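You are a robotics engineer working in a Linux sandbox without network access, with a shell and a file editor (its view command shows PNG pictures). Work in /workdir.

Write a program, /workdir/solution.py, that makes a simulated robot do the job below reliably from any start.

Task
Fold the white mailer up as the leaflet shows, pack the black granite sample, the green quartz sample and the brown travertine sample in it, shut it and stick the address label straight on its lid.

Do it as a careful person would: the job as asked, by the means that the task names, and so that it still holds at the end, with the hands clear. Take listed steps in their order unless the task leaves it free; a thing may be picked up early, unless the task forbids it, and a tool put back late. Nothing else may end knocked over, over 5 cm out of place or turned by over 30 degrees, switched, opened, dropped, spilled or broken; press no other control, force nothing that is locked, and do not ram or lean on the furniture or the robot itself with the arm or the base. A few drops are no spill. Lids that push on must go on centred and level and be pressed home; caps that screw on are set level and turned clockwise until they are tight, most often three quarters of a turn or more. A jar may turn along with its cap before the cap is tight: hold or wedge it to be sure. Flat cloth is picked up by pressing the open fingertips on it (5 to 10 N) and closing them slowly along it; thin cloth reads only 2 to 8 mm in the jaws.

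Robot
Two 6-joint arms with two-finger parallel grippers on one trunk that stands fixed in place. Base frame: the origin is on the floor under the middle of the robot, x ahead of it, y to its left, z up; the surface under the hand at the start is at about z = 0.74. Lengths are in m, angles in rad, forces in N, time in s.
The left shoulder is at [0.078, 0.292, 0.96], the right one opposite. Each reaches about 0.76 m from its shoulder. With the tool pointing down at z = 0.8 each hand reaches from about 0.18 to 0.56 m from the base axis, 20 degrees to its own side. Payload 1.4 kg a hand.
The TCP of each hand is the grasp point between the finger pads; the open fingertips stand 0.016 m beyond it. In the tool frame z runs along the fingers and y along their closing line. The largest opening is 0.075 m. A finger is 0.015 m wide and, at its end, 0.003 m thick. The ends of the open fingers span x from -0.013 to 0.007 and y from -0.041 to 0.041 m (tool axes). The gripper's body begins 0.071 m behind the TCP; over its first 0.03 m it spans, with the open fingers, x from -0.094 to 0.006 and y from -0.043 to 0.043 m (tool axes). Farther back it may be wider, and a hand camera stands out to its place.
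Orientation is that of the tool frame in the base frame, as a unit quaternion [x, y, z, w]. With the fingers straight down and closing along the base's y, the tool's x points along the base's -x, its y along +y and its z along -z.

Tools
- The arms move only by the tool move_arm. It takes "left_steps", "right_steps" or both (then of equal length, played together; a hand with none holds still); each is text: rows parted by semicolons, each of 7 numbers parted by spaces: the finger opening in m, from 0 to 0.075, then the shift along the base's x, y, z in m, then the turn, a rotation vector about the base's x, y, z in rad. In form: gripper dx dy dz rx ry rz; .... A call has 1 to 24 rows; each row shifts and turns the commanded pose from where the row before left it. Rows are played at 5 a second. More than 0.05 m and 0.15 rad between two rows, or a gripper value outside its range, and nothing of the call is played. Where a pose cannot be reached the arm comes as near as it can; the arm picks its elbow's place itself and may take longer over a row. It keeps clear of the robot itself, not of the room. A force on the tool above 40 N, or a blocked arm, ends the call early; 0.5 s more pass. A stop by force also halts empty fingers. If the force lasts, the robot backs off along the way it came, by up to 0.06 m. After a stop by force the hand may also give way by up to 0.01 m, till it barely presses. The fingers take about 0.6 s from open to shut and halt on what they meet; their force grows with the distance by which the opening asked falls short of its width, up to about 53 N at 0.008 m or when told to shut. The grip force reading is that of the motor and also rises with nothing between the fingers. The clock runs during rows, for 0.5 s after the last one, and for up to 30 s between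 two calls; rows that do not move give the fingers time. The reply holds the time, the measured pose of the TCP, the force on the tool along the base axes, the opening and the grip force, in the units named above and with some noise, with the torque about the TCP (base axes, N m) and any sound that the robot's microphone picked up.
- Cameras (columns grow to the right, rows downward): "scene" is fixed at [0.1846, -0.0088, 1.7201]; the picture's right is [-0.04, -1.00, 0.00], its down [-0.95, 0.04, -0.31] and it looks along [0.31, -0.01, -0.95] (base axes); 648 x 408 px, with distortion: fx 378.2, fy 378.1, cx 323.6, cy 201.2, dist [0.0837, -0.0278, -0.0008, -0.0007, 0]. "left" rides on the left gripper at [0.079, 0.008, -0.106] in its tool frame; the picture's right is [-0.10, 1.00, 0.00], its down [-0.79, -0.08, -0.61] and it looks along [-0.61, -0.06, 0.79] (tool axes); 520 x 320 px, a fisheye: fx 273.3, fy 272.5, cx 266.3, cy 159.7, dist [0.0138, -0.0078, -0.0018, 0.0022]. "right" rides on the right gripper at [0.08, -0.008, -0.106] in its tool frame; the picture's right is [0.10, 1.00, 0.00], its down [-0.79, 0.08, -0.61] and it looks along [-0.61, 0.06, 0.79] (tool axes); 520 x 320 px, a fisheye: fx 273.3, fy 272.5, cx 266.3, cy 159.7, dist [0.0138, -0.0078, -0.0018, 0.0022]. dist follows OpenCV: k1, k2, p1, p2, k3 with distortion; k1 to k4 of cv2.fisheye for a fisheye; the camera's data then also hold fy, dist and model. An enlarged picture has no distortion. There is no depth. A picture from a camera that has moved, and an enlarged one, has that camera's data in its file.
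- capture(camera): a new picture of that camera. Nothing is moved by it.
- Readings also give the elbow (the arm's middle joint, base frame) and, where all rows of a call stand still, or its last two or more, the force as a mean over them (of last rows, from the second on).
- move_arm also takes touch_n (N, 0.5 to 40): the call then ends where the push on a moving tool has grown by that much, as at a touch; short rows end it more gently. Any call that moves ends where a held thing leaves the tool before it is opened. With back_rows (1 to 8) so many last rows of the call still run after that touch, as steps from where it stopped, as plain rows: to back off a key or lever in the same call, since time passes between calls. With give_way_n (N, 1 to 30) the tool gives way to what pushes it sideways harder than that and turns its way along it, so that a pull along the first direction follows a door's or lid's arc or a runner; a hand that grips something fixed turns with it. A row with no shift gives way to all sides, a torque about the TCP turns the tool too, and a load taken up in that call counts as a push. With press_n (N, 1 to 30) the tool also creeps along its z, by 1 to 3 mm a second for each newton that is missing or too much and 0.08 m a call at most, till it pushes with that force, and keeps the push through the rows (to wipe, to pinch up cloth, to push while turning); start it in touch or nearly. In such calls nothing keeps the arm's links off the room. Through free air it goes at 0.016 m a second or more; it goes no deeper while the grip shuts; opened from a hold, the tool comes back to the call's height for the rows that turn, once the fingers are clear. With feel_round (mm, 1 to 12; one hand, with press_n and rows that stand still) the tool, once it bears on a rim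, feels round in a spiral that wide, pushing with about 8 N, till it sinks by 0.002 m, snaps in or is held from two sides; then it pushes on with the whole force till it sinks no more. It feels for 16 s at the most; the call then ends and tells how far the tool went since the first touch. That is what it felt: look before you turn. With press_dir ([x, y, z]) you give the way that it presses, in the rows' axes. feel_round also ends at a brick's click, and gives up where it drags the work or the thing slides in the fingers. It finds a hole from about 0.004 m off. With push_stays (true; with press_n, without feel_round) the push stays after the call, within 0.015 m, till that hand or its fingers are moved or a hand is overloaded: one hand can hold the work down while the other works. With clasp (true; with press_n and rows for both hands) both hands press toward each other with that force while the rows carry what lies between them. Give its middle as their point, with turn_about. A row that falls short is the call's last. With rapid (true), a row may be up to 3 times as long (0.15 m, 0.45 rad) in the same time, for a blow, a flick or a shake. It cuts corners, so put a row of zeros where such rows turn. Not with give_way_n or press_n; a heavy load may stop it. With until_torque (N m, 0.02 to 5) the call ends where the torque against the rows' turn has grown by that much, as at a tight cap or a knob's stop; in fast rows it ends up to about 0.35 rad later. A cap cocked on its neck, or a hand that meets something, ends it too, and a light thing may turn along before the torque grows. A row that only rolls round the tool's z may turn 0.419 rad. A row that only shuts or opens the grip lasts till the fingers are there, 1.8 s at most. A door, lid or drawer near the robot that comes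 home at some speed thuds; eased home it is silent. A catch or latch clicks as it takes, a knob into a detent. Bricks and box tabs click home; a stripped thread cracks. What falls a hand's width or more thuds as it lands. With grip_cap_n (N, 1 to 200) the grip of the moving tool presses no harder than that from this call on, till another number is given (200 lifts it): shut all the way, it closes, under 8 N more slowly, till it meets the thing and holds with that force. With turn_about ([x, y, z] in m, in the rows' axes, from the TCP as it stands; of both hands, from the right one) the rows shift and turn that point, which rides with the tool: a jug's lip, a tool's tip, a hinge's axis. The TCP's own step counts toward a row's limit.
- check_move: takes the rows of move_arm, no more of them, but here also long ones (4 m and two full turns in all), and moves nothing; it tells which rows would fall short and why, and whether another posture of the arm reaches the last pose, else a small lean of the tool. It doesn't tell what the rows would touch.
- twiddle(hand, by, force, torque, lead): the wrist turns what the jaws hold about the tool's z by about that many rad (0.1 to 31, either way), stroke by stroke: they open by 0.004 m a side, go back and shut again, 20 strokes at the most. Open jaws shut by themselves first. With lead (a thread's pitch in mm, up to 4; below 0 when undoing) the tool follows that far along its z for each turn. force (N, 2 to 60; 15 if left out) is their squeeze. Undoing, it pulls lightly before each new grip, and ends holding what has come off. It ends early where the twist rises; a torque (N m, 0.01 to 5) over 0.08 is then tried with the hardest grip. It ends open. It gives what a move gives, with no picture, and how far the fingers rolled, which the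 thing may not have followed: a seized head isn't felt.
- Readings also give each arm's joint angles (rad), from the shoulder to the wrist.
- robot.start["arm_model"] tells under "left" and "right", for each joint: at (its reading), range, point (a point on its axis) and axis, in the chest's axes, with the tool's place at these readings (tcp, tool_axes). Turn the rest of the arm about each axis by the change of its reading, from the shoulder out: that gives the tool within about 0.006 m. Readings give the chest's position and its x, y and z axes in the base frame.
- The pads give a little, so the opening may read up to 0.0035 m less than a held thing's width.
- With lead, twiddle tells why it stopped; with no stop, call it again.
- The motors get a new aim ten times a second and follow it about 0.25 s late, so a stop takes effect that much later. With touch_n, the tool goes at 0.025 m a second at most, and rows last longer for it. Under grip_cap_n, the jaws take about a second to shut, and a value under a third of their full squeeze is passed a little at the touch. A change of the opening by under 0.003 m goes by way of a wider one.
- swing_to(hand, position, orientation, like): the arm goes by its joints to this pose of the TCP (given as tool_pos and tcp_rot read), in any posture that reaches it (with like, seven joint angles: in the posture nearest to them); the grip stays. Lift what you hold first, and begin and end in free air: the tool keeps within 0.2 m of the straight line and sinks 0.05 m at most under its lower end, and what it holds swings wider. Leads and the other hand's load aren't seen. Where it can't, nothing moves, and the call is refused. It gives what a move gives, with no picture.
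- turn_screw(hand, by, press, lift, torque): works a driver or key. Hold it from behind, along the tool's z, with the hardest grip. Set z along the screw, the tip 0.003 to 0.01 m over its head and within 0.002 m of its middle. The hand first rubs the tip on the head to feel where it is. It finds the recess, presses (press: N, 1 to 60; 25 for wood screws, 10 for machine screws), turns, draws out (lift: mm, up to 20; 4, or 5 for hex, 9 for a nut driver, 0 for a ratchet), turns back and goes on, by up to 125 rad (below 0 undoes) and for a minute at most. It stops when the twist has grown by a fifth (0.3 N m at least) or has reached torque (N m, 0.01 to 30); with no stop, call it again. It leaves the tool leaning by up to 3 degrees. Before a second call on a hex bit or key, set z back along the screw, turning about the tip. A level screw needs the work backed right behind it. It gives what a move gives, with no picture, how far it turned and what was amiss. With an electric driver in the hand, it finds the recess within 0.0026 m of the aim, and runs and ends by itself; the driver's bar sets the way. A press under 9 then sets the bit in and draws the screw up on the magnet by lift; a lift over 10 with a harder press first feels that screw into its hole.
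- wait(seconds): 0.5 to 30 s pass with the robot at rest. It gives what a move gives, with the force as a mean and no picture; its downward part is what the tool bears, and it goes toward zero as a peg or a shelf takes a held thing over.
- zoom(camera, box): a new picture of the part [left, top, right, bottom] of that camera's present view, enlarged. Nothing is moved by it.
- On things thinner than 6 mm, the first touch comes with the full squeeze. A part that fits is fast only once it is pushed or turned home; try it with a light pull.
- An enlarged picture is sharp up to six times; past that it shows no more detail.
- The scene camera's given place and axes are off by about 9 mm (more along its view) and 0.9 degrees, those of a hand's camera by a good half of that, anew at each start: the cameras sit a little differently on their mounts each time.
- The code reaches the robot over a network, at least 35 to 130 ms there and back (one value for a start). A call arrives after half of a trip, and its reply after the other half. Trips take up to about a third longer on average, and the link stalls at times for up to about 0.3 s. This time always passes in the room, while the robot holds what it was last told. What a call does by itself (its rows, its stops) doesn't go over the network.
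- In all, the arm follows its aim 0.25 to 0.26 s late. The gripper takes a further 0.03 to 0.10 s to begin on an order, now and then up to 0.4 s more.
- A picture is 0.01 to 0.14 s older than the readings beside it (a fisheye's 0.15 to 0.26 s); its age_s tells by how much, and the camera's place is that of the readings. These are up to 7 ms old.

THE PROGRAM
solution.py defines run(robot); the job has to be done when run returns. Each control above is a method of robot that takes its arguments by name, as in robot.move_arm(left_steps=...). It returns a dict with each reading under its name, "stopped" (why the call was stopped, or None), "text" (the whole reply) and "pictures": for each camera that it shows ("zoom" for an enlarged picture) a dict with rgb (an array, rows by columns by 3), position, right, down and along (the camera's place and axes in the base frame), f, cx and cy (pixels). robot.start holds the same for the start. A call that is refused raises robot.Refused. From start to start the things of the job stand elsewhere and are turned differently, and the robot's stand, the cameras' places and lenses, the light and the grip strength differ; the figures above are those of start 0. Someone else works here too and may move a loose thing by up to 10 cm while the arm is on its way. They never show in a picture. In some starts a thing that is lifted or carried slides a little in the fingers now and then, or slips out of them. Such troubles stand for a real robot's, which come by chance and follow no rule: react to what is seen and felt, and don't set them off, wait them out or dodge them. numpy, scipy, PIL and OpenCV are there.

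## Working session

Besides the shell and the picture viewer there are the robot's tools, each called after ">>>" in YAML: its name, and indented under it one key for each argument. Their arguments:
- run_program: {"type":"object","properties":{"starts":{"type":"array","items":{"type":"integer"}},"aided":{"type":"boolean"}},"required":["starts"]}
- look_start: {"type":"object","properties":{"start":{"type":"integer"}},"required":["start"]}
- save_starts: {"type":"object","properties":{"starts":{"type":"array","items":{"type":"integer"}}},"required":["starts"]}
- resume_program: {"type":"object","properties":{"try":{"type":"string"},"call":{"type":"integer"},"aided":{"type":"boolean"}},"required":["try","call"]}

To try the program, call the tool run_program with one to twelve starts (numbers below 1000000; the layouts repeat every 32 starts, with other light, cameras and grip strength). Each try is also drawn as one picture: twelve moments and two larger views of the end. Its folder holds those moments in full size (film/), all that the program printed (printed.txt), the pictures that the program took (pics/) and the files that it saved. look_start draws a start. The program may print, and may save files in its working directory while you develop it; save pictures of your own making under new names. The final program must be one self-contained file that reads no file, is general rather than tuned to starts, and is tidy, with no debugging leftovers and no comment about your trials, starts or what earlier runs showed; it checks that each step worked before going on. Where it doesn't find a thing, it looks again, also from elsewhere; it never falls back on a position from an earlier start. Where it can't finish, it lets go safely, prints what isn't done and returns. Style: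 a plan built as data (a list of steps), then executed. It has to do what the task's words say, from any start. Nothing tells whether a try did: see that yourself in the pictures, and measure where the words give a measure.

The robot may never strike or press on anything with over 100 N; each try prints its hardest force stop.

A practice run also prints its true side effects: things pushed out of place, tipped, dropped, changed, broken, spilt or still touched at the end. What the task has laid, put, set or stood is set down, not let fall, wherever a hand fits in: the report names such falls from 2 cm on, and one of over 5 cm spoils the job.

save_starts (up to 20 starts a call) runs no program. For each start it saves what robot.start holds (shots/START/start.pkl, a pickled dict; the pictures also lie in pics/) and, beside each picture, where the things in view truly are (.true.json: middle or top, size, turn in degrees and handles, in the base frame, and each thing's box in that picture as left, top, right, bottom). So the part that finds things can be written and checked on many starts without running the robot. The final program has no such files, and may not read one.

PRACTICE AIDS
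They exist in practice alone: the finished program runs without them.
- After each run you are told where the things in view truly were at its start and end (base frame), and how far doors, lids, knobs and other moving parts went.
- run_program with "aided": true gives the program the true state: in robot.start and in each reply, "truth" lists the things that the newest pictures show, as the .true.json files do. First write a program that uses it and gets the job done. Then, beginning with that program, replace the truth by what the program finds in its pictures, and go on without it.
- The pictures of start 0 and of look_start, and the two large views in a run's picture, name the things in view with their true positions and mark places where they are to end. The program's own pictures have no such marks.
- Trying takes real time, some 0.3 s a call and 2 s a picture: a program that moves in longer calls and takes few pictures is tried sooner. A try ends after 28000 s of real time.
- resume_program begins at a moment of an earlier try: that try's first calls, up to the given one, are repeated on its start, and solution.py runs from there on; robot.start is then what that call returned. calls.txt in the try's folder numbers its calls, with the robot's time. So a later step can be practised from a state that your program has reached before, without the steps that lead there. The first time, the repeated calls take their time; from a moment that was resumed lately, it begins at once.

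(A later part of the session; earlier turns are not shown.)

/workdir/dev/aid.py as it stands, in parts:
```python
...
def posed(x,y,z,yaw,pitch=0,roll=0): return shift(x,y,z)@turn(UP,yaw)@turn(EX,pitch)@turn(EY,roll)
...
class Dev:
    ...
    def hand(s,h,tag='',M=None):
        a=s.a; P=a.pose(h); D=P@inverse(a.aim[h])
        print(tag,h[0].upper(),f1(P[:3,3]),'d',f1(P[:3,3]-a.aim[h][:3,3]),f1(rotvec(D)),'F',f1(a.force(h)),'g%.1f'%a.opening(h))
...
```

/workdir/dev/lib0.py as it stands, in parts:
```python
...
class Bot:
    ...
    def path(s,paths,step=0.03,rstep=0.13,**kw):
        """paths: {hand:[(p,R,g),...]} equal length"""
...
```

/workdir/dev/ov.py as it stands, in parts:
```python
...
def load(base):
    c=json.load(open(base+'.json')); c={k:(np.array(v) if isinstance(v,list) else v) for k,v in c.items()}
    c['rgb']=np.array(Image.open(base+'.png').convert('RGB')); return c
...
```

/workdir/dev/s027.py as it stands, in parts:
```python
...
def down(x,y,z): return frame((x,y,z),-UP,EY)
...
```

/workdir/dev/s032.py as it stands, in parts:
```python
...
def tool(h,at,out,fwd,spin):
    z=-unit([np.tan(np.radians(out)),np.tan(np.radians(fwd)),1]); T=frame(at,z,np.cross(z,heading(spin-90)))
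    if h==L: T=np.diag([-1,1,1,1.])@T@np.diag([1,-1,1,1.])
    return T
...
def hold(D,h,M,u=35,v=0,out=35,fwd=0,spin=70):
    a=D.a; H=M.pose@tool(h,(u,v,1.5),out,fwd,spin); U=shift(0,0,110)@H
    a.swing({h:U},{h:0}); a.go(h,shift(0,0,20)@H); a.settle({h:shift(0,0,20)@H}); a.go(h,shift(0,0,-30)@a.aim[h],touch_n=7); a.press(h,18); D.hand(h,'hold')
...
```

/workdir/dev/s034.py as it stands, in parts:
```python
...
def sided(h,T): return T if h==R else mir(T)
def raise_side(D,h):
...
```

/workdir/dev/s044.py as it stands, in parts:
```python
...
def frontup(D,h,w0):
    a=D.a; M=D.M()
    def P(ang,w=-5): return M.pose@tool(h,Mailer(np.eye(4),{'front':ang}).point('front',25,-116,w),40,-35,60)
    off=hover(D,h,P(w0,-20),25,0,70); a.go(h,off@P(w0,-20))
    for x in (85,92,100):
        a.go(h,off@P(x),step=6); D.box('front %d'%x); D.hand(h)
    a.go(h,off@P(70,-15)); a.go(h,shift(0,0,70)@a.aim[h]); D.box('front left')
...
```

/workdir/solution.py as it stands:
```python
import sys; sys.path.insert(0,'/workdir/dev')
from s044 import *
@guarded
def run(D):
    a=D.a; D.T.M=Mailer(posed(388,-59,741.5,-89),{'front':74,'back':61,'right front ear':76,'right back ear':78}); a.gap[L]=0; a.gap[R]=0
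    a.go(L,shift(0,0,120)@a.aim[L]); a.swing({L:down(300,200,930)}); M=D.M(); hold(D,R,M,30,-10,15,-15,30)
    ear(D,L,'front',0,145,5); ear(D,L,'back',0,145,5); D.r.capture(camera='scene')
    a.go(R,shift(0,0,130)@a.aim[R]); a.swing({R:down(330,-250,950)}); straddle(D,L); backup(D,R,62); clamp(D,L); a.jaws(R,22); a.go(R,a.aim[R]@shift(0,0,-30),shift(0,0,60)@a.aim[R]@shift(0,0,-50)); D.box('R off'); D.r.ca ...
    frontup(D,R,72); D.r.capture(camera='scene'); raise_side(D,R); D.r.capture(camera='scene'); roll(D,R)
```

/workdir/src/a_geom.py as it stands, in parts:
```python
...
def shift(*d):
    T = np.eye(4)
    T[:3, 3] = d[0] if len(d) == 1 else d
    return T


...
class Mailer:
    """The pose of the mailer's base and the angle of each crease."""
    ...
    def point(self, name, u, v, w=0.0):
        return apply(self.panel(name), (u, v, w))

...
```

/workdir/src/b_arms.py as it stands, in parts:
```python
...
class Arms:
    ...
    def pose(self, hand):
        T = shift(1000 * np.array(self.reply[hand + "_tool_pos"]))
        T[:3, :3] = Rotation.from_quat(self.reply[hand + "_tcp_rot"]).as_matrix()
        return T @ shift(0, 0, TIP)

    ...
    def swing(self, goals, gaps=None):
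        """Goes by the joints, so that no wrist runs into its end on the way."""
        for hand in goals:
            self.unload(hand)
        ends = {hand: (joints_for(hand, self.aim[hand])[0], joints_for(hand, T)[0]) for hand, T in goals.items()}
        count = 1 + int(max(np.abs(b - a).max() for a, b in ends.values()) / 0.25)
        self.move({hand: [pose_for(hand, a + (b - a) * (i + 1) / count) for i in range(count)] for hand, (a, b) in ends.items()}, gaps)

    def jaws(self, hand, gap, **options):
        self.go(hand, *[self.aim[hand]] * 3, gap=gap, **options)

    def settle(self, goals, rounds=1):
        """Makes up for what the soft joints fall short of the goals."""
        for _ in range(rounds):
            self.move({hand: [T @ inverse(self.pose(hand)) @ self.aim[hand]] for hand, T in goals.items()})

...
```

```bash
cd /workdir; cat dev/fast.py dev/plan.py; ls start0/pics shots/12 shots/12/pics; cat runs/045_start12/log.txt
```

```text
import sys; sys.path.insert(0,'/workdir/dev')
from aid import *
from scipy.spatial import ConvexHull
import geo as _g
def rot(axis,a):
    x,y,z=axis; c=np.cos(np.radians(a)); s=np.sin(np.radians(a)); C=1-c
    return np.array([[c+x*x*C,x*y*C-z*s,x*z*C+y*s],[y*x*C+z*s,c+y*y*C,y*z*C-x*s],[z*x*C-y*s,z*y*C+x*s,c+z*z*C]])
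def fposed(x,y,z,yaw,pitch=0,roll=0):
    T=np.eye(4); T[:3,:3]=rot((0,0,1),yaw)@rot((1,0,0),pitch)@rot((0,1,0),roll); T[:3,3]=x,y,z; return T
def finv(T):
    I=np.eye(4); I[:3,:3]=T[:3,:3].T; I[:3,3]=-I[:3,:3]@T[:3,3]; return I
PN=list(PANELS)
def chain(A):
    X={}
    for n in PN:
        p,pt,o,_=PANELS[n]
        if p is None: X[n]=np.eye(4); continue
        a=A.get(n,0)
        if a==0: X[n]=X[p]; continue
        T=np.eye(4); T[:3,:3]=rot((o[1],-o[0],0),a); c=np.array([*pt,0.]); T[:3,3]=c-T[:3,:3]@c; X[n]=X[p]@T
    return X
def edgepts(o,step=12):
    o=np.array(o,float); P=[]
    for a,b in zip(o,np.roll(o,-1,0)):
        n=max(1,int(np.linalg.norm(b-a)/step)); P+=[a+(b-a)*i/n for i in range(n)]
    return np.c_[np.array(P),np.zeros(len(P))]
EP={n:edgepts(PANELS[n][3]) for n in PN}
AREA={};CEN={}
for n in PN:
    m=cv2.moments(np.array(PANELS[n][3],np.float32)); AREA[n]=abs(m['m00']); CEN[n]=np.array([m['m10']/m['m00'],m['m01']/m['m00'],0])
RHO=0.75/sum(AREA.values())
def planes(P):
    e=ConvexHull(P).equations; return np.unique(np.round(e,4),axis=0)
def bx(x,y,z): return np.array([[a,b,c] for a in x for b in y for c in z],float)
def finger(d0,d1):
    P=[]
    for d in (d0,d1):
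        xb=np.interp(d,_g.PROF[:,0],_g.PROF[:,1]); t=np.interp(d,_g.PROF[:,0],_g.PROF[:,2]); P+=list(bx((xb,6),(0,t),(-d,)))
    return np.array(P)
_H={}
def hand(h,g):
    k=(h,round(g))
    if k in _H: return _H[k]
    s=-1 if h==R else 1; F=[finger(0,35)+[0,g/2,0],finger(35,50)+[0,g/2,0],finger(50,70)+[0,g/2,0]]; F+=[f*[1,-1,1] for f in F]
    t=np.arange(8)*np.pi/4
    B=[bx((-94,6),(-45,45),(-96,-70)),np.array([[-44+33*np.cos(a),33*np.sin(a),z] for a in t for z in (-216,-96)]),bx((-94,-70),(-16,16),(-126,-96)),bx((-14,80),(s*8-5,s*8+5),(-140,-130)),bx((72,100),(s*8-13,s*8+13),(-144,-118))]
    def pack(parts):
        E=[planes(p) for p in parts]; n=max(len(e) for e in E)
        return np.array([np.vstack([e]+[e[:1]]*(n-len(e))) for e in E]),np.unique(np.vstack(parts),axis=0)
    _H[k]=pack(F),pack(B); return _H[k]
def sd(E,P): return (np.einsum('abk,nk->nab',E[:,:,:3],P)+E[:,:,3]).max(2).min(1)
import plan as _p
_NE=max(len(_p._ED[n][0]) for n in PN)
_N=np.array([np.vstack([_p._ED[n][0]]+[_p._ED[n][0][:1]]*(_NE-len(_p._ED[n][0]))) for n in PN]); _C=np.array([np.r_[_p._ED[n][1],[_p._ED[n][1][0]]*(_NE-len(_p._ED[n][1]))] for n in PN])
class Shape:
    def __init__(s,T,A):
        X=chain(A); s.X={n:T@X[n] for n in PN}; s.S=np.array([s.X[n] for n in PN])
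        s.P=np.vstack([EP[n]@s.X[n][:3,:3].T+s.X[n][:3,3] for n in PN])
    own=np.concatenate([[i]*len(EP[n]) for i,n in enumerate(PN)])
    def dist(s,P):
        Q=np.einsum('pnk,pkj->pnj',P[None]-s.S[:,None,:3,3],s.S[:,:3,:3])
        o=(np.einsum('pnk,pek->pne',Q[:,:,:2],_N)-_C[:,None]).max(2); w=np.abs(Q[:,:,2])-1.5
        return np.where(o>0,np.hypot(o,np.maximum(w,0)),w)
    def grip(s,n,u,v,way,flip):
        z=np.array([np.cos(np.radians(way)),np.sin(np.radians(way)),0]); G=np.eye(4); G[:3,2]=z; G[2,1]=flip; G[1,1]=0; G[:3,0]=(-flip*z[1],flip*z[0],0); G[:3,3]=u,v,0
        return s.X[n]@G
def cross(a,b): return np.array([a[1]*b[2]-a[2]*b[1],a[2]*b[0]-a[0]*b[2],a[0]*b[1]-a[1]*b[0]])
def arm(h,T):
    W=T[:3,:3]@WRIST+T[:3,3]; S0=SHOULDER[h]; az=np.arctan2(W[1]-S0[1],W[0]-60); er=np.array([np.cos(az),np.sin(az),0]); et=np.array([-er[1],er[0],0])
    z=T[:3,2]; zt=z@et; phi=np.arctan2(-z[2],z@er); l=np.cos(phi)*er-np.sin(phi)*UP; n=np.sin(phi)*er+np.cos(phi)*UP
    q6=np.arctan2(cross(n,-T[:3,0])@z,-T[:3,0]@n); P4=W-74*l; S=S0+20*er; r=(P4-S)@er; hh=P4[2]-960; D=np.hypot(r,hh); a,b=264,252.2; Dc=min(max(D,30),a+b-.01)
    q2=np.arctan2(r,hh)-np.arccos((a*a+Dc*Dc-b*b)/(2*a*Dc)); E=S+a*(np.sin(q2)*er+np.cos(q2)*UP); f=P4-E; fp=np.arctan2(-f[2],f@er)+np.arctan2(60,245)
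    q=np.degrees([az,q2,fp-q2+np.pi/2,phi-fp,np.arcsin(min(1,max(-1,zt))),q6])
    m=min(118-q[1],q[1]+88,175-q[2],88-abs(q[3]),80-abs(q[4]),118-abs(q[5]),(a+b-D-8)/2,(np.hypot(*(W-S0)[:2])-110)/2)
    C=np.array([E+f*t for t in (0,.17,.34,.51,.68,.85)]+[S+(E-S)*.4,S+(E-S)*.7,P4,W+n*40,W,(P4+W)/2])
    return q,m,C
RAD=np.array([40.]*6+[42,42,36,35,33,33])
def margins(h,T,g,S,skip=(),floor=TABLE):
    (FE,FV),(BE,BV)=hand(h,g); q,m,C=arm(h,T); Fw=FV@T[:3,:3].T+T[:3,3]; Bw=BV@T[:3,:3].T+T[:3,3]
    out={'joint':m,'floor':min(Bw[:,2].min(),(C[:,2]-RAD).min())-floor,'chest':min(chest(np.vstack([Fw,Bw])).min(),(chest(C[8:])-RAD[8:]).min())}
    if S is not None:
        Q=(S.P-T[:3,3])@T[:3,:3]; d=S.dist(np.vstack([Fw,Bw,C])); nf=len(Fw); ok=np.array([n not in skip for n in PN]); near=np.abs(Q-[0,0,-100]).max(1)<170
        d[:,-len(C):]-=RAD; body=d[:,nf:].min(); fing=d[ok,:nf].min()
        if near.any():
            body=min(body,sd(BE,Q[near]).min()); k=near&ok[S.own]
            if k.any(): fing=min(fing,sd(FE,Q[k]).min())
        out['body']=body; out['fing']=fing
    return out,(T,Fw,Bw,C,FE,BE,q)
def between(a,b):
    d=(np.linalg.norm(a[3][:,None]-b[3],axis=2)-RAD[:,None]-RAD).min()
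    for x,y in((a,b),(b,a)):
        Q=(np.vstack([y[1],y[2],y[3]])-x[0][:3,3])@x[0][:3,:3]; s=np.minimum(sd(x[4],Q),sd(x[5],Q)); s[-len(RAD):]-=RAD; d=min(d,s.min())
    return d
def droop(T,A,side=L):
    """angles of the held side chain under the blank's weight"""
    A=dict(A); cs=[side+' outer',side+' top',side+' inner']
    for it in range(2):
        X=chain(A); G={n:(T@X[n]@np.r_[CEN[n],1])[:3] for n in PN}; res={}
        for i,c in enumerate(cs):
            p,pt,o,_=PANELS[c]; P=(T@X[p]@np.r_[pt,0,1])[:3]; ax=T[:3,:3]@np.array([o[1],-o[0],0.])
            r=sum(AREA[n]*RHO*(G[n]-P) for n in PN if n not in cs[i:]); m=-cross(r,(0,0,-1))@ax
            res[c]=np.degrees(m/(560*(110 if i==0 else 102)/102))
        A.update(res)
    return A
def cma(f,x0,s0,iters=60,lam=24,seed=0):
    rng=np.random.default_rng(seed); n=len(x0); m=np.zeros(n); x0=np.array(x0,float); s0=np.array(s0,float); C=np.eye(n); sg=1.; mu=lam//2
    w=np.log(mu+.5)-np.log(np.arange(1,mu+1)); w/=w.sum(); me=1/(w**2).sum(); cs=(me+2)/(n+me+5); ds=1+cs; cc=4/(n+4); c1=2/((n+1.3)**2+me); cm=min(1-c1,2*(me-2+1/me)/((n+2)**2+me)); ps=np.zeros(n); pc=np.zeros(n); best=(f(x0),x0)
    for it in range(iters):
        D,B=np.linalg.eigh(C); D=np.sqrt(np.maximum(D,1e-12)); Z=rng.standard_normal((lam,n)); Y=(Z*D)@B.T; X=x0+(m+sg*Y)*s0; v=np.array([f(x) for x in X]); o=np.argsort(v)[:mu]
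        if v[o[0]]<best[0]: best=(v[o[0]],X[o[0]])
        y=w@Y[o]; m=m+sg*y; ps=(1-cs)*ps+np.sqrt(cs*(2-cs)*me)*(B@(w@Z[o])); pc=(1-cc)*pc+np.sqrt(cc*(2-cc)*me)*y
        C=(1-c1-cm)*C+c1*np.outer(pc,pc)+cm*(Y[o].T*w)@Y[o]; sg*=np.exp(cs/ds*(np.linalg.norm(ps)/np.sqrt(n)-1))
    return best
import sys,pickle,json
sys.path.insert(0,'/workdir/dev')
exec(open('/workdir/src/a_geom.py').read())
np.set_printoptions(precision=1,suppress=True,linewidth=200)
import geo as _g
from scipy.spatial import cKDTree
def ik(h,T):
    """returns margins(deg) dict-like array [j2,j3,j4,j5,j6], reach margin mm, capsule points"""
    W=apply(T,(-44,0,-166.3-16)); sy=300 if h==L else -300
    az=np.arctan2(W[1]-sy,W[0]-60); er=np.array([np.cos(az),np.sin(az),0]); et=np.array([-er[1],er[0],0])
    z=T[:3,2]; zt=z@et; q5=np.degrees(np.arcsin(np.clip(zt,-1,1)))
    best=None
    l=z-zt*et; l/=np.linalg.norm(l)+1e-9
    phi=np.arctan2(-l[2],l@er); n=np.sin(phi)*er+np.cos(phi)*UP
    q6=np.degrees(np.arctan2(np.cross(n,-T[:3,0])@z,-T[:3,0]@n))
    P4=W-74*l; S=np.array([60,sy,960.])+20*er
    r=(P4-S)@er; hh=P4[2]-960; D=np.hypot(r,hh); a,b=264,252.2
    reach=a+b-D; Dc=np.clip(D,30,a+b-0.01)
    q2=np.arctan2(r,hh)-np.arccos((a*a+Dc*Dc-b*b)/(2*a*Dc))
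    E=S+a*(np.sin(q2)*er+np.cos(q2)*UP)
    f=P4-E; fp=np.arctan2(-f[2],f@er)+np.arctan2(60,245)
    q3=fp-q2+np.pi/2; q4=phi-fp
    q=np.array([np.degrees(az),np.degrees(q2),np.degrees(q3),np.degrees(q4),q5,q6])
    m=min(118-q[1],q[1]+88,175-q[2],88-abs(q[3]),88-abs(q[4]),118-abs(q[5]),reach-8)
    return q,m,(S,E,P4,W,n)
_HP={}
def hand_cloud(h,g):
    k=(h,round(g))
    if k not in _HP:
        P=_g.hand_pts(g/1000,h,parts=True); P={n:v*1000-[0,0,16] for n,v in P.items()}
        _HP[k]=(np.vstack([P['f1'],P['f2']])[::2],np.vstack([P['body'],P['cam']]))
    return _HP[k]
def arm_spheres(h,T):
    q,m,(S,E,P4,W,n)=ik(h,T)
    C=[(E+(P4-E)*t,40) for t in np.linspace(0,0.85,6)]+[(P4,36),(W+n*40,35),(W,33)]+[(S+(E-S)*t,42) for t in (0.4,0.7)]
    return np.array([c for c,_ in C]),np.array([r for _,r in C],float)
_ED={}
for n,(_,_,_,o) in PANELS.items():
    o=np.array(o,float); d=np.roll(o,-1,0)-o; N=np.stack([d[:,1],-d[:,0]],1); N/=np.linalg.norm(N,axis=1)[:,None]
    if (N[0]@(o.mean(0)-o[0]))>0: N=-N
    _ED[n]=(N,(N*o).sum(1))
def pdist(M,name,P):
    Q=apply(inverse(M.panel(name)),P); N,c=_ED[name]
    o=(Q[:,:2]@N.T-c).max(1); w=np.abs(Q[:,2])-1.5
    return np.where(o>0,np.hypot(o,np.maximum(w,0)),w)
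def chest(P): return np.maximum(P[:,0]-168,P[:,2]-875)
def clear(h,T,g,M=None,skip=(),other=None):
    """dict of clearances"""
    F,B=hand_cloud(h,g); F=apply(T,F); B=apply(T,B); C,r=arm_spheres(h,T); q,m,_=ik(h,T)
    out={'joint':m,'table':min(B[:,2].min(),(C[:,2]-r).min())-TABLE,'ftable':F[:,2].min()-TABLE,'chest':min(chest(np.vstack([F,B])).min(),(chest(C[:-2])-r[:-2]).min())}
    if M is not None:
        bb=(1e9,'')
        for n in PANELS:
            d=min(pdist(M,n,B).min(),(pdist(M,n,C)-r).min())
            if n not in skip: d=min(d,pdist(M,n,F).min())
            if d<bb[0]: bb=(d,n)
        out['box']=bb[0]; out['which']=bb[1]
    if other is not None:
        h2,T2,g2=other; P2=apply(T2,np.vstack(hand_cloud(h2,g2))); C2,r2=arm_spheres(h2,T2); P1=np.vstack([F,B])
        t2=cKDTree(P2); t1=cKDTree(P1)
        out['other']=min(t2.query(P1[::3])[0].min(),(t2.query(C)[0]-r).min(),(t1.query(C2)[0]-r2).min(),(np.linalg.norm(C[:,None]-C2,axis=2)-r[:,None]-r2).min())
    return out
def fmt(c): return ' '.join('%s=%s'%(k,v if isinstance(v,str) else '%.0f'%v) for k,v in c.items())
def worst(cs):
    o={}
    for c in cs:
        for k,v in c.items():
            if k=='which': continue
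            if k not in o or v<o[k]:
                o[k]=v
                if k=='box': o['which']=c['which']
    return o
def box_low(M): return min(apply(M.panel(n),np.c_[np.array(o),np.zeros(len(o))])[:,2].min() for n,(_,_,_,o) in PANELS.items())-TABLE
def box_pts(M): return np.vstack([apply(M.panel(n),np.c_[np.array(o),np.zeros(len(o))]) for n,(_,_,_,o) in PANELS.items()])
def draw(M,hands,out='/tmp/d.png',views=((0,90),(180,20),(90,10)),size=420,c=(380,0,830),scale=0.55):
    ims=[]
    for az,el in views:
        e=np.cos(np.radians(el))*heading(az)+np.sin(np.radians(el))*UP; rt=np.cross(UP,heading(az)) if el<90 else -EY; up=np.cross(e,rt)
        im=np.full((size,size,3),255,np.uint8); px=lambda P:np.stack([size/2+(P-c)@rt*scale,size/2-(P-c)@up*scale],-1).astype(np.int32)
        cv2.polylines(im,[px(np.array([[200,-350,740],[900,-350,740],[900,350,740],[200,350,740.]]))],True,(0,150,200))
        for n,(_,_,_,o) in PANELS.items(): cv2.polylines(im,[px(apply(M.panel(n),np.c_[np.array(o),np.zeros(len(o))]))],True,(0,0,0),1,cv2.LINE_AA)
        for h,T,g in hands:
            col=(255,0,0) if h==L else (0,0,255)
            for p in px(apply(T,np.vstack(hand_cloud(h,g)))): cv2.circle(im,tuple(map(int,p)),0,col)
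            q,m,(S,E,P4,W,n)=ik(h,T); cv2.polylines(im,[px(np.array([S,E,P4,W]))],False,col,2)
        ims.append(im)
    im=np.hstack(ims)
    if out: cv2.imwrite(out,im)
    return im
shots/12:
pics
start.pkl

shots/12/pics:
000_left.json
000_left.png
000_left.true.json
000_right.json
000_right.png
000_right.true.json
000_scene.json
000_scene.png
000_scene.true.json

start0/pics:
000_left.json
000_left.png
000_right.json
000_right.png
000_scene.json
000_scene.png
hold R (378 -91 744) d (0 0 0) (-0 0 -0) F (-1 -3 20) g0.0
at ear L (310 58 774) d (2 3 -15) (1 2 -3) F (1 -1 -1) g0.0
   left front ear(0, 20) t=257 (388 -61 742) (-88 0 0) e1 back=61 front=78 LBE=-1 LFE=15 lid=-1? RBE=78 RFE=76 RI=1? RO=49 RT=1
   left front ear(40,) t=258 (388 -61 742) (-89 0 0) e1 back=61 front=81 LBE=-1 LFE=31 lid=-1? RBE=78 RFE=77 RI=1? RO=46 RT=1
   left front ear(60, 80) t=260 (388 -60 742) (-88 0 0) e1 back=61 front=78 LBE=-1 LFE=69 lid=-1? RBE=78 RFE=76 RI=1? RO=45 RT=1
   left front ear(100, 120) t=261 (388 -60 742) (-89 0 0) e1 back=61 front=74 LBE=-1 LFE=112 lid=-1? RBE=78 RFE=76 RI=1? RO=45 RT=1
   left front ear(135,) t=262 (388 -60 742) (-89 0 0) e1 back=58 front=73 LBE=-1 LFE=125 lid=-1? RBE=78 RFE=76 RI=1? RO=45 RT=1
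   rest t=271 (388 -60 742) (-88 0 0) e1 back=58 front=73 LBE=-1? LFE=73 lid=-1? RBE=78 RFE=76 RI=1 RO=45 RT=1
at ear L (467 64 772) d (2 4 -18) (3 0 -3) F (3 1 -3) g0.0
   left back ear(0, 20) t=278 (388 -60 742) (-88 0 0) e1 back=70 front=73 LBE=14 LFE=73? LW=-1 lid=-1? RBE=78 RFE=76 RI=1? RO=45 RT=1
   left back ear(40,) t=279 (388 -60 742) (-88 0 0) e1 back=71 front=73 LBE=30 LFE=73 LW=-1? lid=-1? RBE=78 RFE=76 RI=1? RO=45 RT=1
   left back ear(60, 80) t=280 (388 -60 742) (-88 0 0) e0 back=68 front=73 LBE=68 LFE=73 LW=-1? lid=-1? RBE=78 RFE=76 RI=1? RO=45 RT=1
   left back ear(100, 120) t=282 (388 -60 742) (-88 0 0) e1 back=67 front=73 LBE=110 LFE=73 LW=-1 lid=-1? RBE=78 RFE=76 RI=1? RO=45 RT=1
   left back ear(135,) t=283 (388 -60 742) (-88 0 0) e1 back=65 front=73 LBE=127 LFE=73 LW=-1 lid=-1? RBE=78 RFE=76 RI=1? RO=45 RT=1
   rest t=292 (388 -60 742) (-88 0 0) e1 back=65 front=73 LBE=73 LFE=73? LW=-1 lid=-1? RBE=78 RFE=76 RI=1? RO=45 RT=1
   around t=302 (388 -60 742) (-88 0 0) e1 back=65 front=73 LBE=73 LFE=73 LW=-1 lid=-1 RBE=78? RFE=76? RI=1 RO=45? RT=1?
   straddle t=306 (388 -60 742) (-88 0 0) e1 back=65 front=84 LBE=73 LFE=73 LW=-1 lid=-1 RBE=78? RFE=76? RI=1 RO=45? RT=1?
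 L (397 26 756) d (0 0 0) (-0 0 -0) F (3 5 16) g34.3
   gripped ear t=313 (387 -63 742) (-90 0 0) e0 back=64 front=84? LBE=73 LFE=73 LW=-1? lid=-1? RBE=90 RFE=83 RI=1 RO=44 RT=1
   th 72 t=315 (387 -63 742) (-90 0 0) e1 back=74 front=84? LBE=73 LFE=73 LW=-1? lid=-1? RBE=91 RFE=83 RI=1 RO=44 RT=1
 R (421 -141 779) d (0 -1 -5) (-1 1 1) F (-2 2 6) g2.4
   th 85 t=317 (387 -63 742) (-90 0 0) e1 back=85 front=84? LBE=73 LFE=73 LW=-1? lid=-1? RBE=91 RFE=83 RI=1 RO=44 RT=1
 R (414 -141 775) d (1 -1 -3) (-2 -0 1) F (-8 -0 17) g2.4
   th 95 t=320 (387 -63 742) (-89 0 0) e1 back=81 front=84? LBE=73 LFE=74 LW=-1? lid=-1? RBE=91 RFE=84 RI=1? RO=24 RT=1
 R (419 -139 777) d (11 1 5) (-1 -3 1) F (-4 -0 19) g2.7
   th 103 t=321 (387 -63 742) (-89 0 0) e1 back=77 front=84? LBE=73 LFE=75 LW=-1? lid=-1? RBE=90 RFE=83 RI=1? RT=1
 R (424 -138 780) d (19 2 13) (-1 -5 1) F (-3 -2 21) g2.7
   shut t=327 (379 -61 742) (-84 0 0) e1 back=76 front=84? LBE=88 LFE=103 LW=-1? lid=-1? RBE=93 RFE=86 RI=1? RO=10 RT=1
   clamped t=330 (381 -64 742) (-85 0 0) e1 back=76 front=84? LBE=90 LFE=90 LW=-1? lid=-1? RBE=93 RFE=87 RI=1? RO=11 RT=1
 L (396 11 753) d (0 0 0) (0 -0 -0) F (-2 6 19) g3.5
24.1
   R off t=334 (380 -65 742) (-86 0 0) e1 back=76 front=93 LBE=89 LFE=89 LW=-1 lid=-1? RBE=78 RFE=87 RI=1? RO=11? RT=1?
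   front 85 t=341 (379 -66 742) (-86 0 0) e1 back=76 front=93 LBE=88 LFE=89 LW=-1 lid=-1? RBE=78? RFE=87 RI=1? RO=12 RT=1?
 R (316 -94 804) d (19 8 13) (4 -3 3) F (-1 1 -0) g0.0
   front 92 t=342 (379 -66 742) (-86 0 0) e1 back=76 front=92 LBE=88 LFE=89 LW=-1 lid=-1? RBE=78 RFE=87 RI=1? RO=12 RT=1?
 R (323 -93 806) d (19 8 14) (4 -3 3) F (-2 0 1) g0.0
   front 100 t=343 (379 -66 742) (-87 0 0) e1 back=76 front=92 LBE=88 LFE=89 LW=-1 lid=-1? RBE=78 RFE=87 RI=1? RO=12 RT=1?
 R (330 -93 804) d (16 8 12) (4 -3 3) F (-1 1 -2) g0.0
   front 108 t=344 (379 -66 742) (-87 0 0) e1 back=76 front=92 LBE=88 LFE=89 LW=-1 lid=-1? RBE=78 RFE=87 RI=1? RO=12 RT=1?
 R (330 -91 799) d (8 9 9) (4 -1 4) F (-5 -2 2) g0.0
   front left t=347 (379 -66 742) (-87 0 0) e1 back=76 front=93 LBE=88 LFE=89 LW=-1 lid=-1 RBE=78? RFE=87 RI=1? RO=12? RT=1?
   outside t=352 (379 -67 742) (-87 0 0) e1 back=76 front=93 LBE=88 LFE=89 LW=-1 lid=-1? RBE=78? RFE=87? RI=1 RO=12? RT=1
   (125, 122, 25) t=354 (379 -67 742) (-87 0 0) e1 back=76 front=93 LBE=88 LFE=89 LW=-1? lid=-1? RBE=78? RFE=87 RI=1 RO=12? RT=1
   (88, 132, 20) t=355 (379 -67 742) (-87 0 0) e1 back=76 front=93 LBE=88 LFE=89 LW=-1? lid=-1? RBE=78 RFE=87 RI=1? RO=12? RT=1
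   (55, 125, 20) t=356 (379 -67 742) (-87 0 0) e1 back=76 front=93 LBE=88 LFE=89 LW=-1? lid=-1? RBE=78 RFE=87 RI=1? RO=12 RT=1?
   (33, 106, 20) t=358 (378 -67 742) (-87 0 0) e1 back=76 front=93 LBE=88 LFE=89 LW=-1? lid=-1? RBE=78 RFE=87 RI=1? RO=12 RT=1?
   (22, 80, 20) t=359 (378 -67 742) (-87 0 0) e1 back=76 front=93 LBE=88 LFE=89 LW=-1? lid=-1? RBE=78 RFE=87 RI=1? RO=12 RT=1?
   th 200 t=360 (378 -67 742) (-87 0 0) e1 back=76 front=93 LBE=88 LFE=89 LW=-1? lid=-1? RBE=78 RFE=87 RI=1? RO=12 RT=1
   th 220 t=362 (378 -67 742) (-87 0 0) e1 back=76 front=93 LBE=88 LFE=89 LW=-1? lid=-1? RBE=78 RFE=87 RI=1? RO=12 RT=1
   th 235 t=363 (378 -67 742) (-87 0 0) e1 back=76 front=93 LBE=88 LFE=89 LW=-1? lid=-1? RBE=78 RFE=87 RI=1? RO=12 RT=1
   th 248 t=364 (378 -67 742) (-87 0 0) e1 back=76 front=93 LBE=88 LFE=89 LW=-1? lid=-1? RBE=78 RFE=87 RI=1? RO=12 RT=1
   th 258 t=365 (378 -67 742) (-87 0 0) e1 back=76 front=93 LBE=88 LFE=89 LW=-1? lid=-1? RBE=78 RFE=87 RI=1? RO=12 RT=1
   g 14 t=366 (378 -67 742) (-87 0 0) e1 back=76 front=93 LBE=88 LFE=89 LW=-1? lid=-1? RBE=78 RFE=87 RI=1? RO=12 RT=1
 R (376 -146 766) d (19 7 13) (-0 -5 2) F (1 1 -1) g14.3
   g 10 t=368 (378 -67 742) (-87 0 0) e1 back=76 front=93 LBE=88 LFE=89 LW=-1? lid=-1? RBE=78 RFE=87 RI=1? RO=12 RT=1
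 R (376 -146 766) d (19 7 13) (-0 -5 2) F (0 -0 -0) g10.3
   g 5 t=369 (378 -67 742) (-87 0 0) e1 back=76 front=93 LBE=88 LFE=89 LW=-1? lid=-1? RBE=78 RFE=87 RI=1? RO=12 RT=1
 R (376 -147 766) d (19 6 13) (-0 -5 2) F (1 -0 -0) g4.6
   open t=371 (378 -68 742) (-87 0 0) e1 back=76 front=93 LBE=88 LFE=89 LW=-1? lid=-1? RBE=78 RFE=87 RI=1? RO=12 RT=1
   done t=372 (378 -68 742) (-87 0 0) e1 back=76 front=93 LBE=88 LFE=89 LW=-1 lid=-1? RBE=78 RFE=87 RI=1? RO=12? RT=1?
```

View /workdir/start0/pics/000_scene.png

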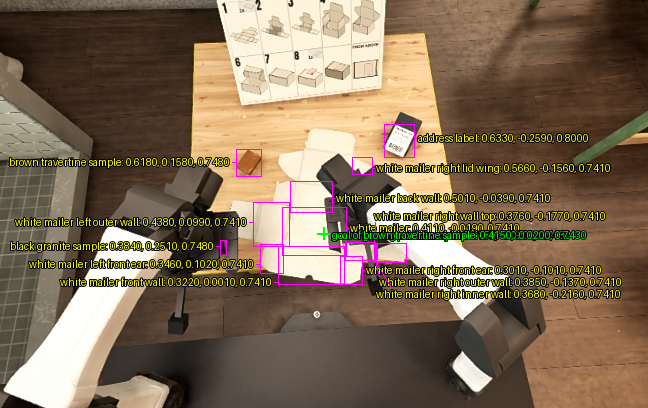

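```bash
cd /workdir; ls runs/045_start12 runs/045_start12/pics runs/045_start12/film; cat runs/045_start12/calls.txt | tail -75 | cut -c1-150; python3 -c "
import json;d=json.load(open('shots/12/pics/000_scene.true.json'))
for t in (d if isinstance(d,list) else d.get('things',d)): print(t)" | cut -c1-420
```

```text
runs/045_start12:
calls.txt
film
film.png
log.txt
pics
printed.txt
solution.py

runs/045_start12/film:
00_236s.png
01_248s.png
02_262s.png
03_276s.png
04_292s.png
05_292s.png
06_307s.png
07_326s.png
08_334s.png
09_347s.png
10_365s.png
11_372s.png

runs/045_start12/pics:
170_scene.json
170_scene.png
198_scene.json
198_scene.png
209_scene.json
209_scene.png
229_right.json
229_right.png
115 259.6 s move_arm
116 261.1 s move_arm
117 262.2 s move_arm
118 267.8 s wait
119 269.8 s move_arm
120 271.2 s move_arm
121 273.4 s move_arm
122 274.6 s move_arm
123 275.4 s move_arm
124 276.3 s move_arm
125 277.7 s move_arm
126 278.7 s move_arm
127 280.1 s move_arm
128 281.6 s move_arm
129 282.6 s move_arm
130 288.2 s wait
131 290.4 s move_arm
132 291.8 s move_arm
133 291.9 s capture
134 293.5 s move_arm
135 295.8 s move_arm
136 298.4 s move_arm
137 299.6 s move_arm
138 300.7 s move_arm
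139 302.3 s move_arm
140 303.4 s move_arm
141 305.6 s move_arm
142 307.4 s move_arm
143 308.4 s move_arm
144 309.2 s move_arm
145 310.9 s move_arm
146 313.4 s move_arm
147 315.4 s move_arm
148 317.4 s move_arm
149 319.5 s move_arm
150 321.1 s move_arm
151 321.9 s move_arm
152 322.9 s move_arm
153 325.5 s move_arm
154 326.7 s move_arm
155 327.9 s move_arm
156 330.3 s move_arm
157 332.1 s move_arm
158 333.7 s move_arm
159 333.8 s capture
160 336.8 s move_arm
161 337.8 s move_arm
162 338.6 s move_arm
163 339.4 s move_arm
164 341.1 s move_arm
165 342.1 s move_arm
166 343.3 s move_arm
167 344.3 s move_arm
168 345.4 s move_arm
169 346.6 s move_arm
170 346.6 s capture
171 349.5 s move_arm
172 350.9 s move_arm
173 351.7 s move_arm
174 353.7 s move_arm
175 355.1 s move_arm
176 356.4 s move_arm
177 357.6 s move_arm
178 358.8 s move_arm
179 360.2 s move_arm
180 361.6 s move_arm
181 362.9 s move_arm
182 363.9 s move_arm
183 365.2 s move_arm
184 366.5 s move_arm
185 368.0 s move_arm
186 369.4 s move_arm
187 370.8 s move_arm
188 372.2 s move_arm
189 372.3 s capture
{'name': 'white mailer', 'centre': [0.388, -0.075, 0.741], 'size': [0.166, 0.108, 0.003], 'yaw': -77.0, 'tilt': 0, 'foot_top_z': [0.74, 0.743], 'box': [304, 232, 372, 274]}
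{'name': 'black granite sample', 'centre': [0.343, 0.238, 0.748], 'size': [0.045, 0.06, 0.016], 'yaw': 100.0, 'tilt': 0, 'foot_top_z': [0.74, 0.756], 'box': [202, 231, 224, 256]}
{'name': 'white mailer inside', 'top': [0.392, -0.074, 0.743], 'size': [0.122, 0.081], 'yaw': -77.0}
{'name': 'green quartz sample', 'centre': [0.49, 0.26, 0.748], 'size': [0.045, 0.06, 0.016], 'yaw': -29.0, 'tilt': 0, 'foot_top_z': [0.74, 0.756]}
{'name': 'brown travertine sample', 'centre': [0.6, 0.201, 0.748], 'size': [0.045, 0.06, 0.016], 'yaw': 55.0, 'tilt': 0, 'foot_top_z': [0.74, 0.756], 'box': [242, 145, 267, 163]}
{'name': 'address label', 'centre': [0.621, -0.328, 0.8], 'size': [0.056, 0.08, 0.0], 'yaw': -96.0, 'tilt': 0, 'foot_top_z': [0.8, 0.801], 'box': [440, 162, 469, 196]}
{'name': 'white mailer front wall', 'centre': [0.299, -0.095, 0.741], 'moves': 'turns', 'axis': [-0.22, 0.97, 0.0], 'pivot': [0.335, -0.087, 0.741], 'now': -0.0, 'shut_open': [90.0, 0.0], 'box': [306, 272, 373, 303]}
{'name': 'white mailer left inner wall', 'centre': [0.342, 0.122, 0.741], 'handles': [[0.336, 0.15, 0.741]], 'moves': 'turns', 'axis': [0.97, 0.22, 0.0], 'pivot': [0.351, 0.086, 0.741], 'now': 0.0, 'shut_open': [90.0, 0.0], 'box': [241, 233, 273, 273]}
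{'name': 'white mailer left wall top', 'centre': [0.351, 0.083, 0.741], 'moves': 'turns', 'axis': [0.97, 0.22, 0.0], 'pivot': [0.352, 0.079, 0.741], 'now': 0.0, 'shut_open': [90.0, 0.0], 'box': [272, 233, 275, 273]}
{'name': 'white mailer right front ear', 'centre': [0.323, -0.197, 0.741], 'handles': [[0.331, -0.213, 0.741]], 'moves': 'turns', 'axis': [-0.97, -0.22, 0.0], 'pivot': [0.316, -0.174, 0.741], 'now': -0.0, 'shut_open': [90.0, 0.0], 'box': [371, 273, 385, 302]}
{'name': 'white mailer left front ear', 'centre': [0.277, 0.006, 0.741], 'handles': [[0.276, 0.024, 0.741]], 'moves': 'turns', 'axis': [0.97, 0.22, 0.0], 'pivot': [0.28, -0.018, 0.741], 'now': -0.0, 'shut_open': [90.0, 0.0], 'box': [286, 274, 306, 303]}
{'name': 'white mailer left outer wall', 'centre': [0.361, 0.043, 0.741], 'moves': 'turns', 'axis': [0.97, 0.22, 0.0], 'pivot': [0.369, 0.006, 0.741], 'now': -0.0, 'shut_open': [90.0, 0.0], 'box': [274, 232, 305, 274]}
{'name': 'white mailer right outer wall', 'centre': [0.415, -0.193, 0.741], 'moves': 'turns', 'axis': [-0.97, -0.22, 0.0], 'pivot': [0.406, -0.156, 0.741], 'now': -0.0, 'shut_open': [90.0, 0.0], 'box': [371, 253, 383, 273]}
{'name': 'white mailer left back ear', 'centre': [0.452, 0.047, 0.741], 'handles': [[0.444, 0.063, 0.741]], 'moves': 'turns', 'axis': [0.97, 0.22, 0.0], 'pivot': [0.46, 0.024, 0.741], 'now': 0.0, 'shut_open': [90.0, 0.0], 'box': [287, 206, 306, 232]}
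{'name': 'white mailer back wall', 'centre': [0.477, -0.054, 0.741], 'moves': 'turns', 'axis': [0.22, -0.97, 0.0], 'pivot': [0.44, -0.063, 0.741], 'now': -0.0, 'shut_open': [90.0, 0.0], 'box': [305, 205, 324, 233]}
{'name': 'white mailer right wall top', 'centre': [0.424, -0.233, 0.741], 'moves': 'turns', 'axis': [-0.97, -0.22, 0.0], 'pivot': [0.423, -0.229, 0.741], 'now': 0.0, 'shut_open': [90.0, 0.0]}
```

```bash
cd /workdir; cat runs/039_start12/solution.py; cat runs/039_start12/log.txt | cut -c1-200; cat runs/037_start12/solution.py; tail -22 runs/037_start12/log.txt | cut -c1-200; cat dev/geo.py | head -30
```

```text
import sys; sys.path.insert(0,'/workdir/dev')
from s034 import *
@guarded
def run(D):
    a=D.a; D.T.M=M=Mailer(posed(388,-63,741.5,-89),{'front':72,'back':61,'right front ear':76,'right back ear':78,'right outer':50}); a.gap[L]=0; a.gap[R]=13; h=R
    def Q(v,hh,fwd): return M.pose@sided(h,tool(R,(80,v,hh),0,fwd,0))
    a.go(h,Q(25,26,-42),gap=11,step=10); D.box('tilt'); D.hand(h)
    for hh in (20,15,10,5,0,-5):
        a.go(h,Q(25,hh,-42),step=2); D.box('h %d'%hh); D.hand(h)
    a.jaws(h,6,grip_cap_n=25); D.box('squeeze'); D.hand(h)
    D.r.capture(camera=h)
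    a.jaws(h,30); D.box('open'); a.go(h,shift(0,0,100)@a.aim[h]); D.box('done'); D.r.capture(camera=h); D.r.capture(camera='scene')
   tilt t=260 (390 -65 742) (-87 -0 0) e0 back=61 front=68 LBE=-1 LFE=-1 RBE=78? RFE=89 RI=113 RO=90 RT=66
 R (400 -143 763) d (-15 -1 -4) (-0 4 1) F (-8 0 19) g11.6
   h 20 t=261 (390 -65 742) (-87 0 0) e1 back=61 front=68 LBE=-1 LFE=-1 RBE=78? RFE=89 RI=111 RO=90 RT=67
 R (399 -144 759) d (-15 -2 -2) (-0 4 1) F (-14 -2 33) g11.3
TROUBLE stopped in row 3 (right hand): the force on the tool passed its limit at 52 N (the readings are from after the stop); the commanded pose is now the measured one
time_s: 261.9
left_tool_pos: [0.3883, -0.0217, 0.7592]
left_tcp_rot: [0.476, 0.808, -0.335, 0.097]
left_wrist_force: [0.2, 1.2, 2.6]
left_torque: [0.01, 0.06, 0.03]
left_opening: 0.0
left_gripper_force: 41.4
left_joint angles: [0.579, 0.901, 0.0, 1.531, 0.438, 0.904, -0.393]
left_elbow: [0.25, 0.176, 1.1241]
right_tool_pos: [0.3895, -0.1427, 0.7756]
right_tcp_rot: [-0.027, 0.944, 0.007, 0.329]
right_wrist_force: [-8.2, -2.1, 19.4]
right_torque: [0.07, 0.64, 0.13]
right_opening: 0.0113
right_gripper_force: 6.2
right_joint angles: [0.536, 0.394, 0.0, 2.403, -0.267, 1.866, 0.386]
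right_elbow: [0.164, -0.238, 1.204]
right joints allow a turn about the tool's z of: [1.571, -2.618]
chest position: [-0.0004, -0.0001, 0.9601]
chest axes: [[1.0, 0.0, 0.0004], [0.0, 1.0, -0.0001], [-0.0004, 0.0001, 1.0]]
stops so far: 1, the hardest at 52 N
stopped in row 3 (right hand): the force on the tool pass
   end t=262 (390 -65 742) (-87 0 0) e1 back=61 front=68 LBE=-1 LFE=-1 RBE=78? RFE=89 RI=110 RO=90 RT=68
  File "solution.py", line 9, in run
    a.go(h,Q(25,hh,-42),step=2); D.box('h %d'%hh); D.hand(h)
    ~~~~^^^^^^^^^^^^^^^^^^^^^^^
  File "<string>", line 105, in go

import sys; sys.path.insert(0,'/workdir/dev')
from s034 import *
@guarded
def run(D):
    a=D.a; D.T.M=M=Mailer(posed(388,-62,741.5,-88.5),{'front':72,'back':61,'right front ear':76,'right back ear':78,'right outer':50}); a.gap[L]=0; a.gap[R]=17; h=R
    def Q(u,hh,lean,fwd,g=75): return M.pose@sided(h,tool(R,(u,-5,hh),lean,fwd,0)@shift(0,-g/2,0))
    for g in (14,10,7,4):
        a.go(h,*[Q(80-g/2,23,0,-25,g)]*3,gap=g,step=8,grip_cap_n=25); D.box('g %d'%g); D.hand(h); print(a.reply[h+'_gripper_force'], a.reply['text'][-200:])
    D.r.capture(camera=h)
    a.go(h,*[Q(65,23,0,-25,30)]*3,gap=30); D.box('open'); a.go(h,shift(0,0,100)@a.aim[h]); D.box('done'); D.r.capture(camera=h); D.r.capture(camera='scene')
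chest position: [-0.0001, 0.0003, 0.9601]
chest axes: [[1.0, 0.0, 0.0002], [0.0, 1.0, -0.0002], [-0.0002, 0.0002, 1.0]]
   g 10 t=260 (388 -63 742) (-89 0 0) e1 back=61 front=68 LBE=-1 LFE=-1 RBE=90 RFE=90 RI=115 RO=90 RT=65
 R (386 -141 765) d (1 1 1) (0 -0 0) F (1 2 3) g10.3
5.5 -0.239, 1.2011]
right joints allow a turn about the tool's z of: [1.571, -2.618]
chest position: [-0.0001, 0.0003, 0.9601]
chest axes: [[1.0, 0.0, 0.0003], [0.0, 1.0, -0.0002], [-0.0003, 0.0002, 1.0]]
   g 7 t=261 (387 -63 742) (-89 0 0) e1 back=61 front=68 LBE=-1 LFE=-1 RBE=90 RFE=90 RI=115 RO=90 RT=64
 R (386 -141 765) d (1 1 1) (-0 -0 1) F (-1 2 1) g9.2
26.7 -0.239, 1.2011]
right joints allow a turn about the tool's z of: [1.571, -2.618]
chest position: [-0.0001, 0.0003, 0.9601]
chest axes: [[1.0, 0.0, 0.0002], [0.0, 1.0, -0.0002], [-0.0002, 0.0002, 1.0]]
   g 4 t=262 (388 -63 742) (-89 0 0) e1 back=61 front=68 LBE=-1 LFE=-1 RBE=90 RFE=90 RI=115 RO=90 RT=64
 R (386 -142 765) d (1 1 1) (-0 -0 1) F (-1 2 1) g9.2
26.3 -0.239, 1.2011]
right joints allow a turn about the tool's z of: [1.571, -2.618]
chest position: [-0.0001, 0.0003, 0.9601]
chest axes: [[1.0, 0.0, 0.0002], [0.0, 1.0, -0.0002], [-0.0002, 0.0002, 1.0]]
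   open t=264 (388 -64 742) (-89 -0 0) e1 back=61 front=68 LBE=-1 LFE=-1 RBE=90? RFE=89 RI=109 RO=90 RT=59
   done t=265 (388 -65 742) (-89 0 0) e1 back=61 front=68 LBE=-1 LFE=-1 RBE=90? RFE=76 RI=67 RO=54 RT=40
from kin import *
PROF=np.array([[0,-6,2.5],[10,-17,5],[20,-27,7],[35,-42,13],[50,-62,21],[58,-88,25],[70,-94,28]],float)
def finger_pts(step=5):
    out=[]
    for d in np.arange(0,70.1,step):
        xb=np.interp(d,PROF[:,0],PROF[:,1]); t=np.interp(d,PROF[:,0],PROF[:,2])
        for x in np.linspace(xb,6,max(2,int((6-xb)/step/1.5)+1)):
            out+= [[x,0,16-d],[x,t,16-d]]
    return np.array(out)
def boxpts(x,y,z,step=12):
    a=[np.linspace(*r,max(2,int(abs(r[1]-r[0])/step)+1)) for r in (x,y,z)]
    P=np.stack(np.meshgrid(*a),-1).reshape(-1,3)
    m=np.zeros(len(P),bool)
    for i,r in enumerate((x,y,z)): m|=np.isclose(P[:,i],r[0])|np.isclose(P[:,i],r[1])
    return P[m]
def cyl(c,ax,r,l0,l1,step=15):
    ax=unit(ax); u=unit(np.cross(ax,[0.3,0.5,0.81])); v=np.cross(ax,u); n=max(6,int(2*np.pi*r/step)); t=np.arange(n)*2*np.pi/n
    return np.concatenate([np.array(c)+l*ax+r*(np.cos(t)[:,None]*u+np.sin(t)[:,None]*v) for l in np.linspace(l0,l1,max(2,int(abs(l1-l0)/step)+1))])
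FP=finger_pts()
BODY=np.vstack([boxpts((-94,6),(-45,45),(-80,-54)),cyl([-44,0,0],[0,0,1],31,-200,-80),boxpts((-94,-70),(-16,16),(-110,-80))])
def hand_pts(g,h='right',parts=False):
    f1=FP+[0,g*500,0]; f2=f1*[1,-1,1]
    s=-1 if h=='right' else 1
    cam=np.vstack([boxpts((-14,80),(s*8-5,s*8+5),(-124,-114)),boxpts((72,100),(s*8-13,s*8+13),(-128,-102))])
    if parts: return dict(f1=f1/1000,f2=f2/1000,body=BODY/1000,cam=cam/1000)
    return np.vstack([f1,f2,BODY,cam])/1000
def arm_caps(k,q):
    p,R,P,A=k.fk(q)
    j5=P[4]-A[4]*((P[4]-P[3])@A[4])
    return [(P[1],P[2],0.04),(P[2],P[3],0.04),(P[3]-A[3]*0.02,P[3]+A[3]*0.02,0.033),(P[3],j5,0.035),(j5,P[4]+(P[4]-j5)*0.7,0.033)]
```

View /workdir/runs/045_start12/film/05_292s.png

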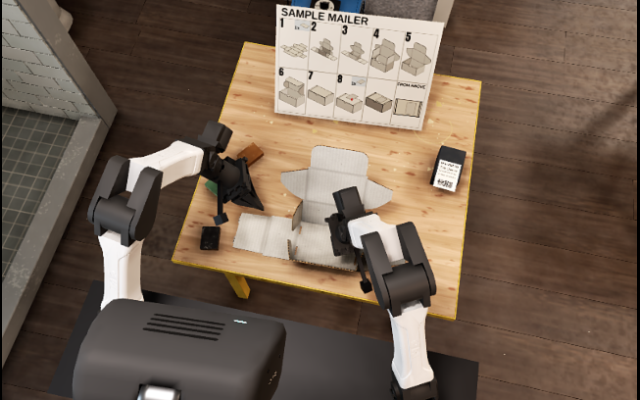

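```bash
cd /workdir
cat > dev/s047.py <<'E'
import sys; sys.path.insert(0,'/workdir/dev')
from s044 import *
def loose(D,h,v=-5):
    a=D.a; M=D.M()
    def Q(u,hh,lean,g=75): return M.pose@sided(h,tool(R,(u,v,hh),lean,-25,0)@shift(0,-g/2,0))
    S=Q(200,85,30); a.swing({h:S@shift(0,-30,-70)},{h:75}); a.go(h,S@shift(0,-30,0)); a.settle({h:S@shift(0,-30,0)}); off=shift((a.aim[h]-S@shift(0,-30,0))[:3,3]); a.go(h,off@S); D.box('outside'); D.hand(h)
    for x in ((125,122,25),(88,132,20),(55,125,20),(33,106,20),(22,80,20)):
        a.go(h,off@Q(*x),step=12); D.box(str(x))
    for th,lean,g in ((200,12,75),(220,5,58),(235,0,44),(248,0,32),(254,0,24)):
        u,hh=80+57*np.cos(np.radians(th))-2,79+57*np.sin(np.radians(th))
        a.go(h,off@Q(u,hh,lean,g),gap=g,step=8,grip_cap_n=25); D.box('th %d'%th)
    D.hand(h); return off
def wingpush(D,h,w0):
    a=D.a; M=D.M()
    def P(th,lid=0,w=-5): return M.pose@tool(h,Mailer(np.eye(4),{'back':th,'lid':lid}).point('right wing',110,186,w),35,0,0)
    S=P(w0,0,-25); a.swing({h:S@shift(0,0,-80)},{h:0}); a.go(h,S); a.settle({h:S}); off=shift((a.aim[h]-S)[:3,3]); D.hand(h,'behind'); D.box()
    for th,lid in ((w0+10,0),(85,4),(93,8),(93,16)):
        a.go(h,off@P(th,lid),step=8); D.box('wing %d'%th)
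    return lambda: (a.go(h,off@P(80,0,-15)),a.go(h,a.aim[h]@shift(0,0,-80)))
E
cat > solution.py <<'E'
import sys; sys.path.insert(0,'/workdir/dev')
from s047 import *
@guarded
def run(D):
    a=D.a; D.T.M=Mailer(posed(388,-60,741.5,-88),{'front':73,'back':65,'right front ear':76,'right back ear':78,'left front ear':73,'left back ear':73,'right outer':45}); a.gap[L]=0; a.gap[R]=0
    raise_side(D,L); a.go(R,shift(0,0,150)@a.aim[R]); a.swing({R:down(330,-300,980)}); M=D.M(); hold(D,L,M,20,-10,15,-15,30); D.box('L holds')
    off=loose(D,R); D.r.capture(camera='scene')
    a.go(L,shift(0,0,160)@a.aim[L]); D.box('L off'); leave=wingpush(D,L,D.M().angles['back']); D.r.capture(camera='scene')
    M=D.M()
    def Q(hh,g): return off@M.pose@tool(R,(80,-5,hh),0,-25,0)
    a.go(R,Q(23,12),Q(23,12),gap=12); a.jaws(R,4); D.box('squeezed'); leave(); D.box('left'); D.hand(R)
    frontup(D,L,70); D.r.capture(camera='scene'); D.r.capture(camera='right')
E
```

```text
(no output)
```

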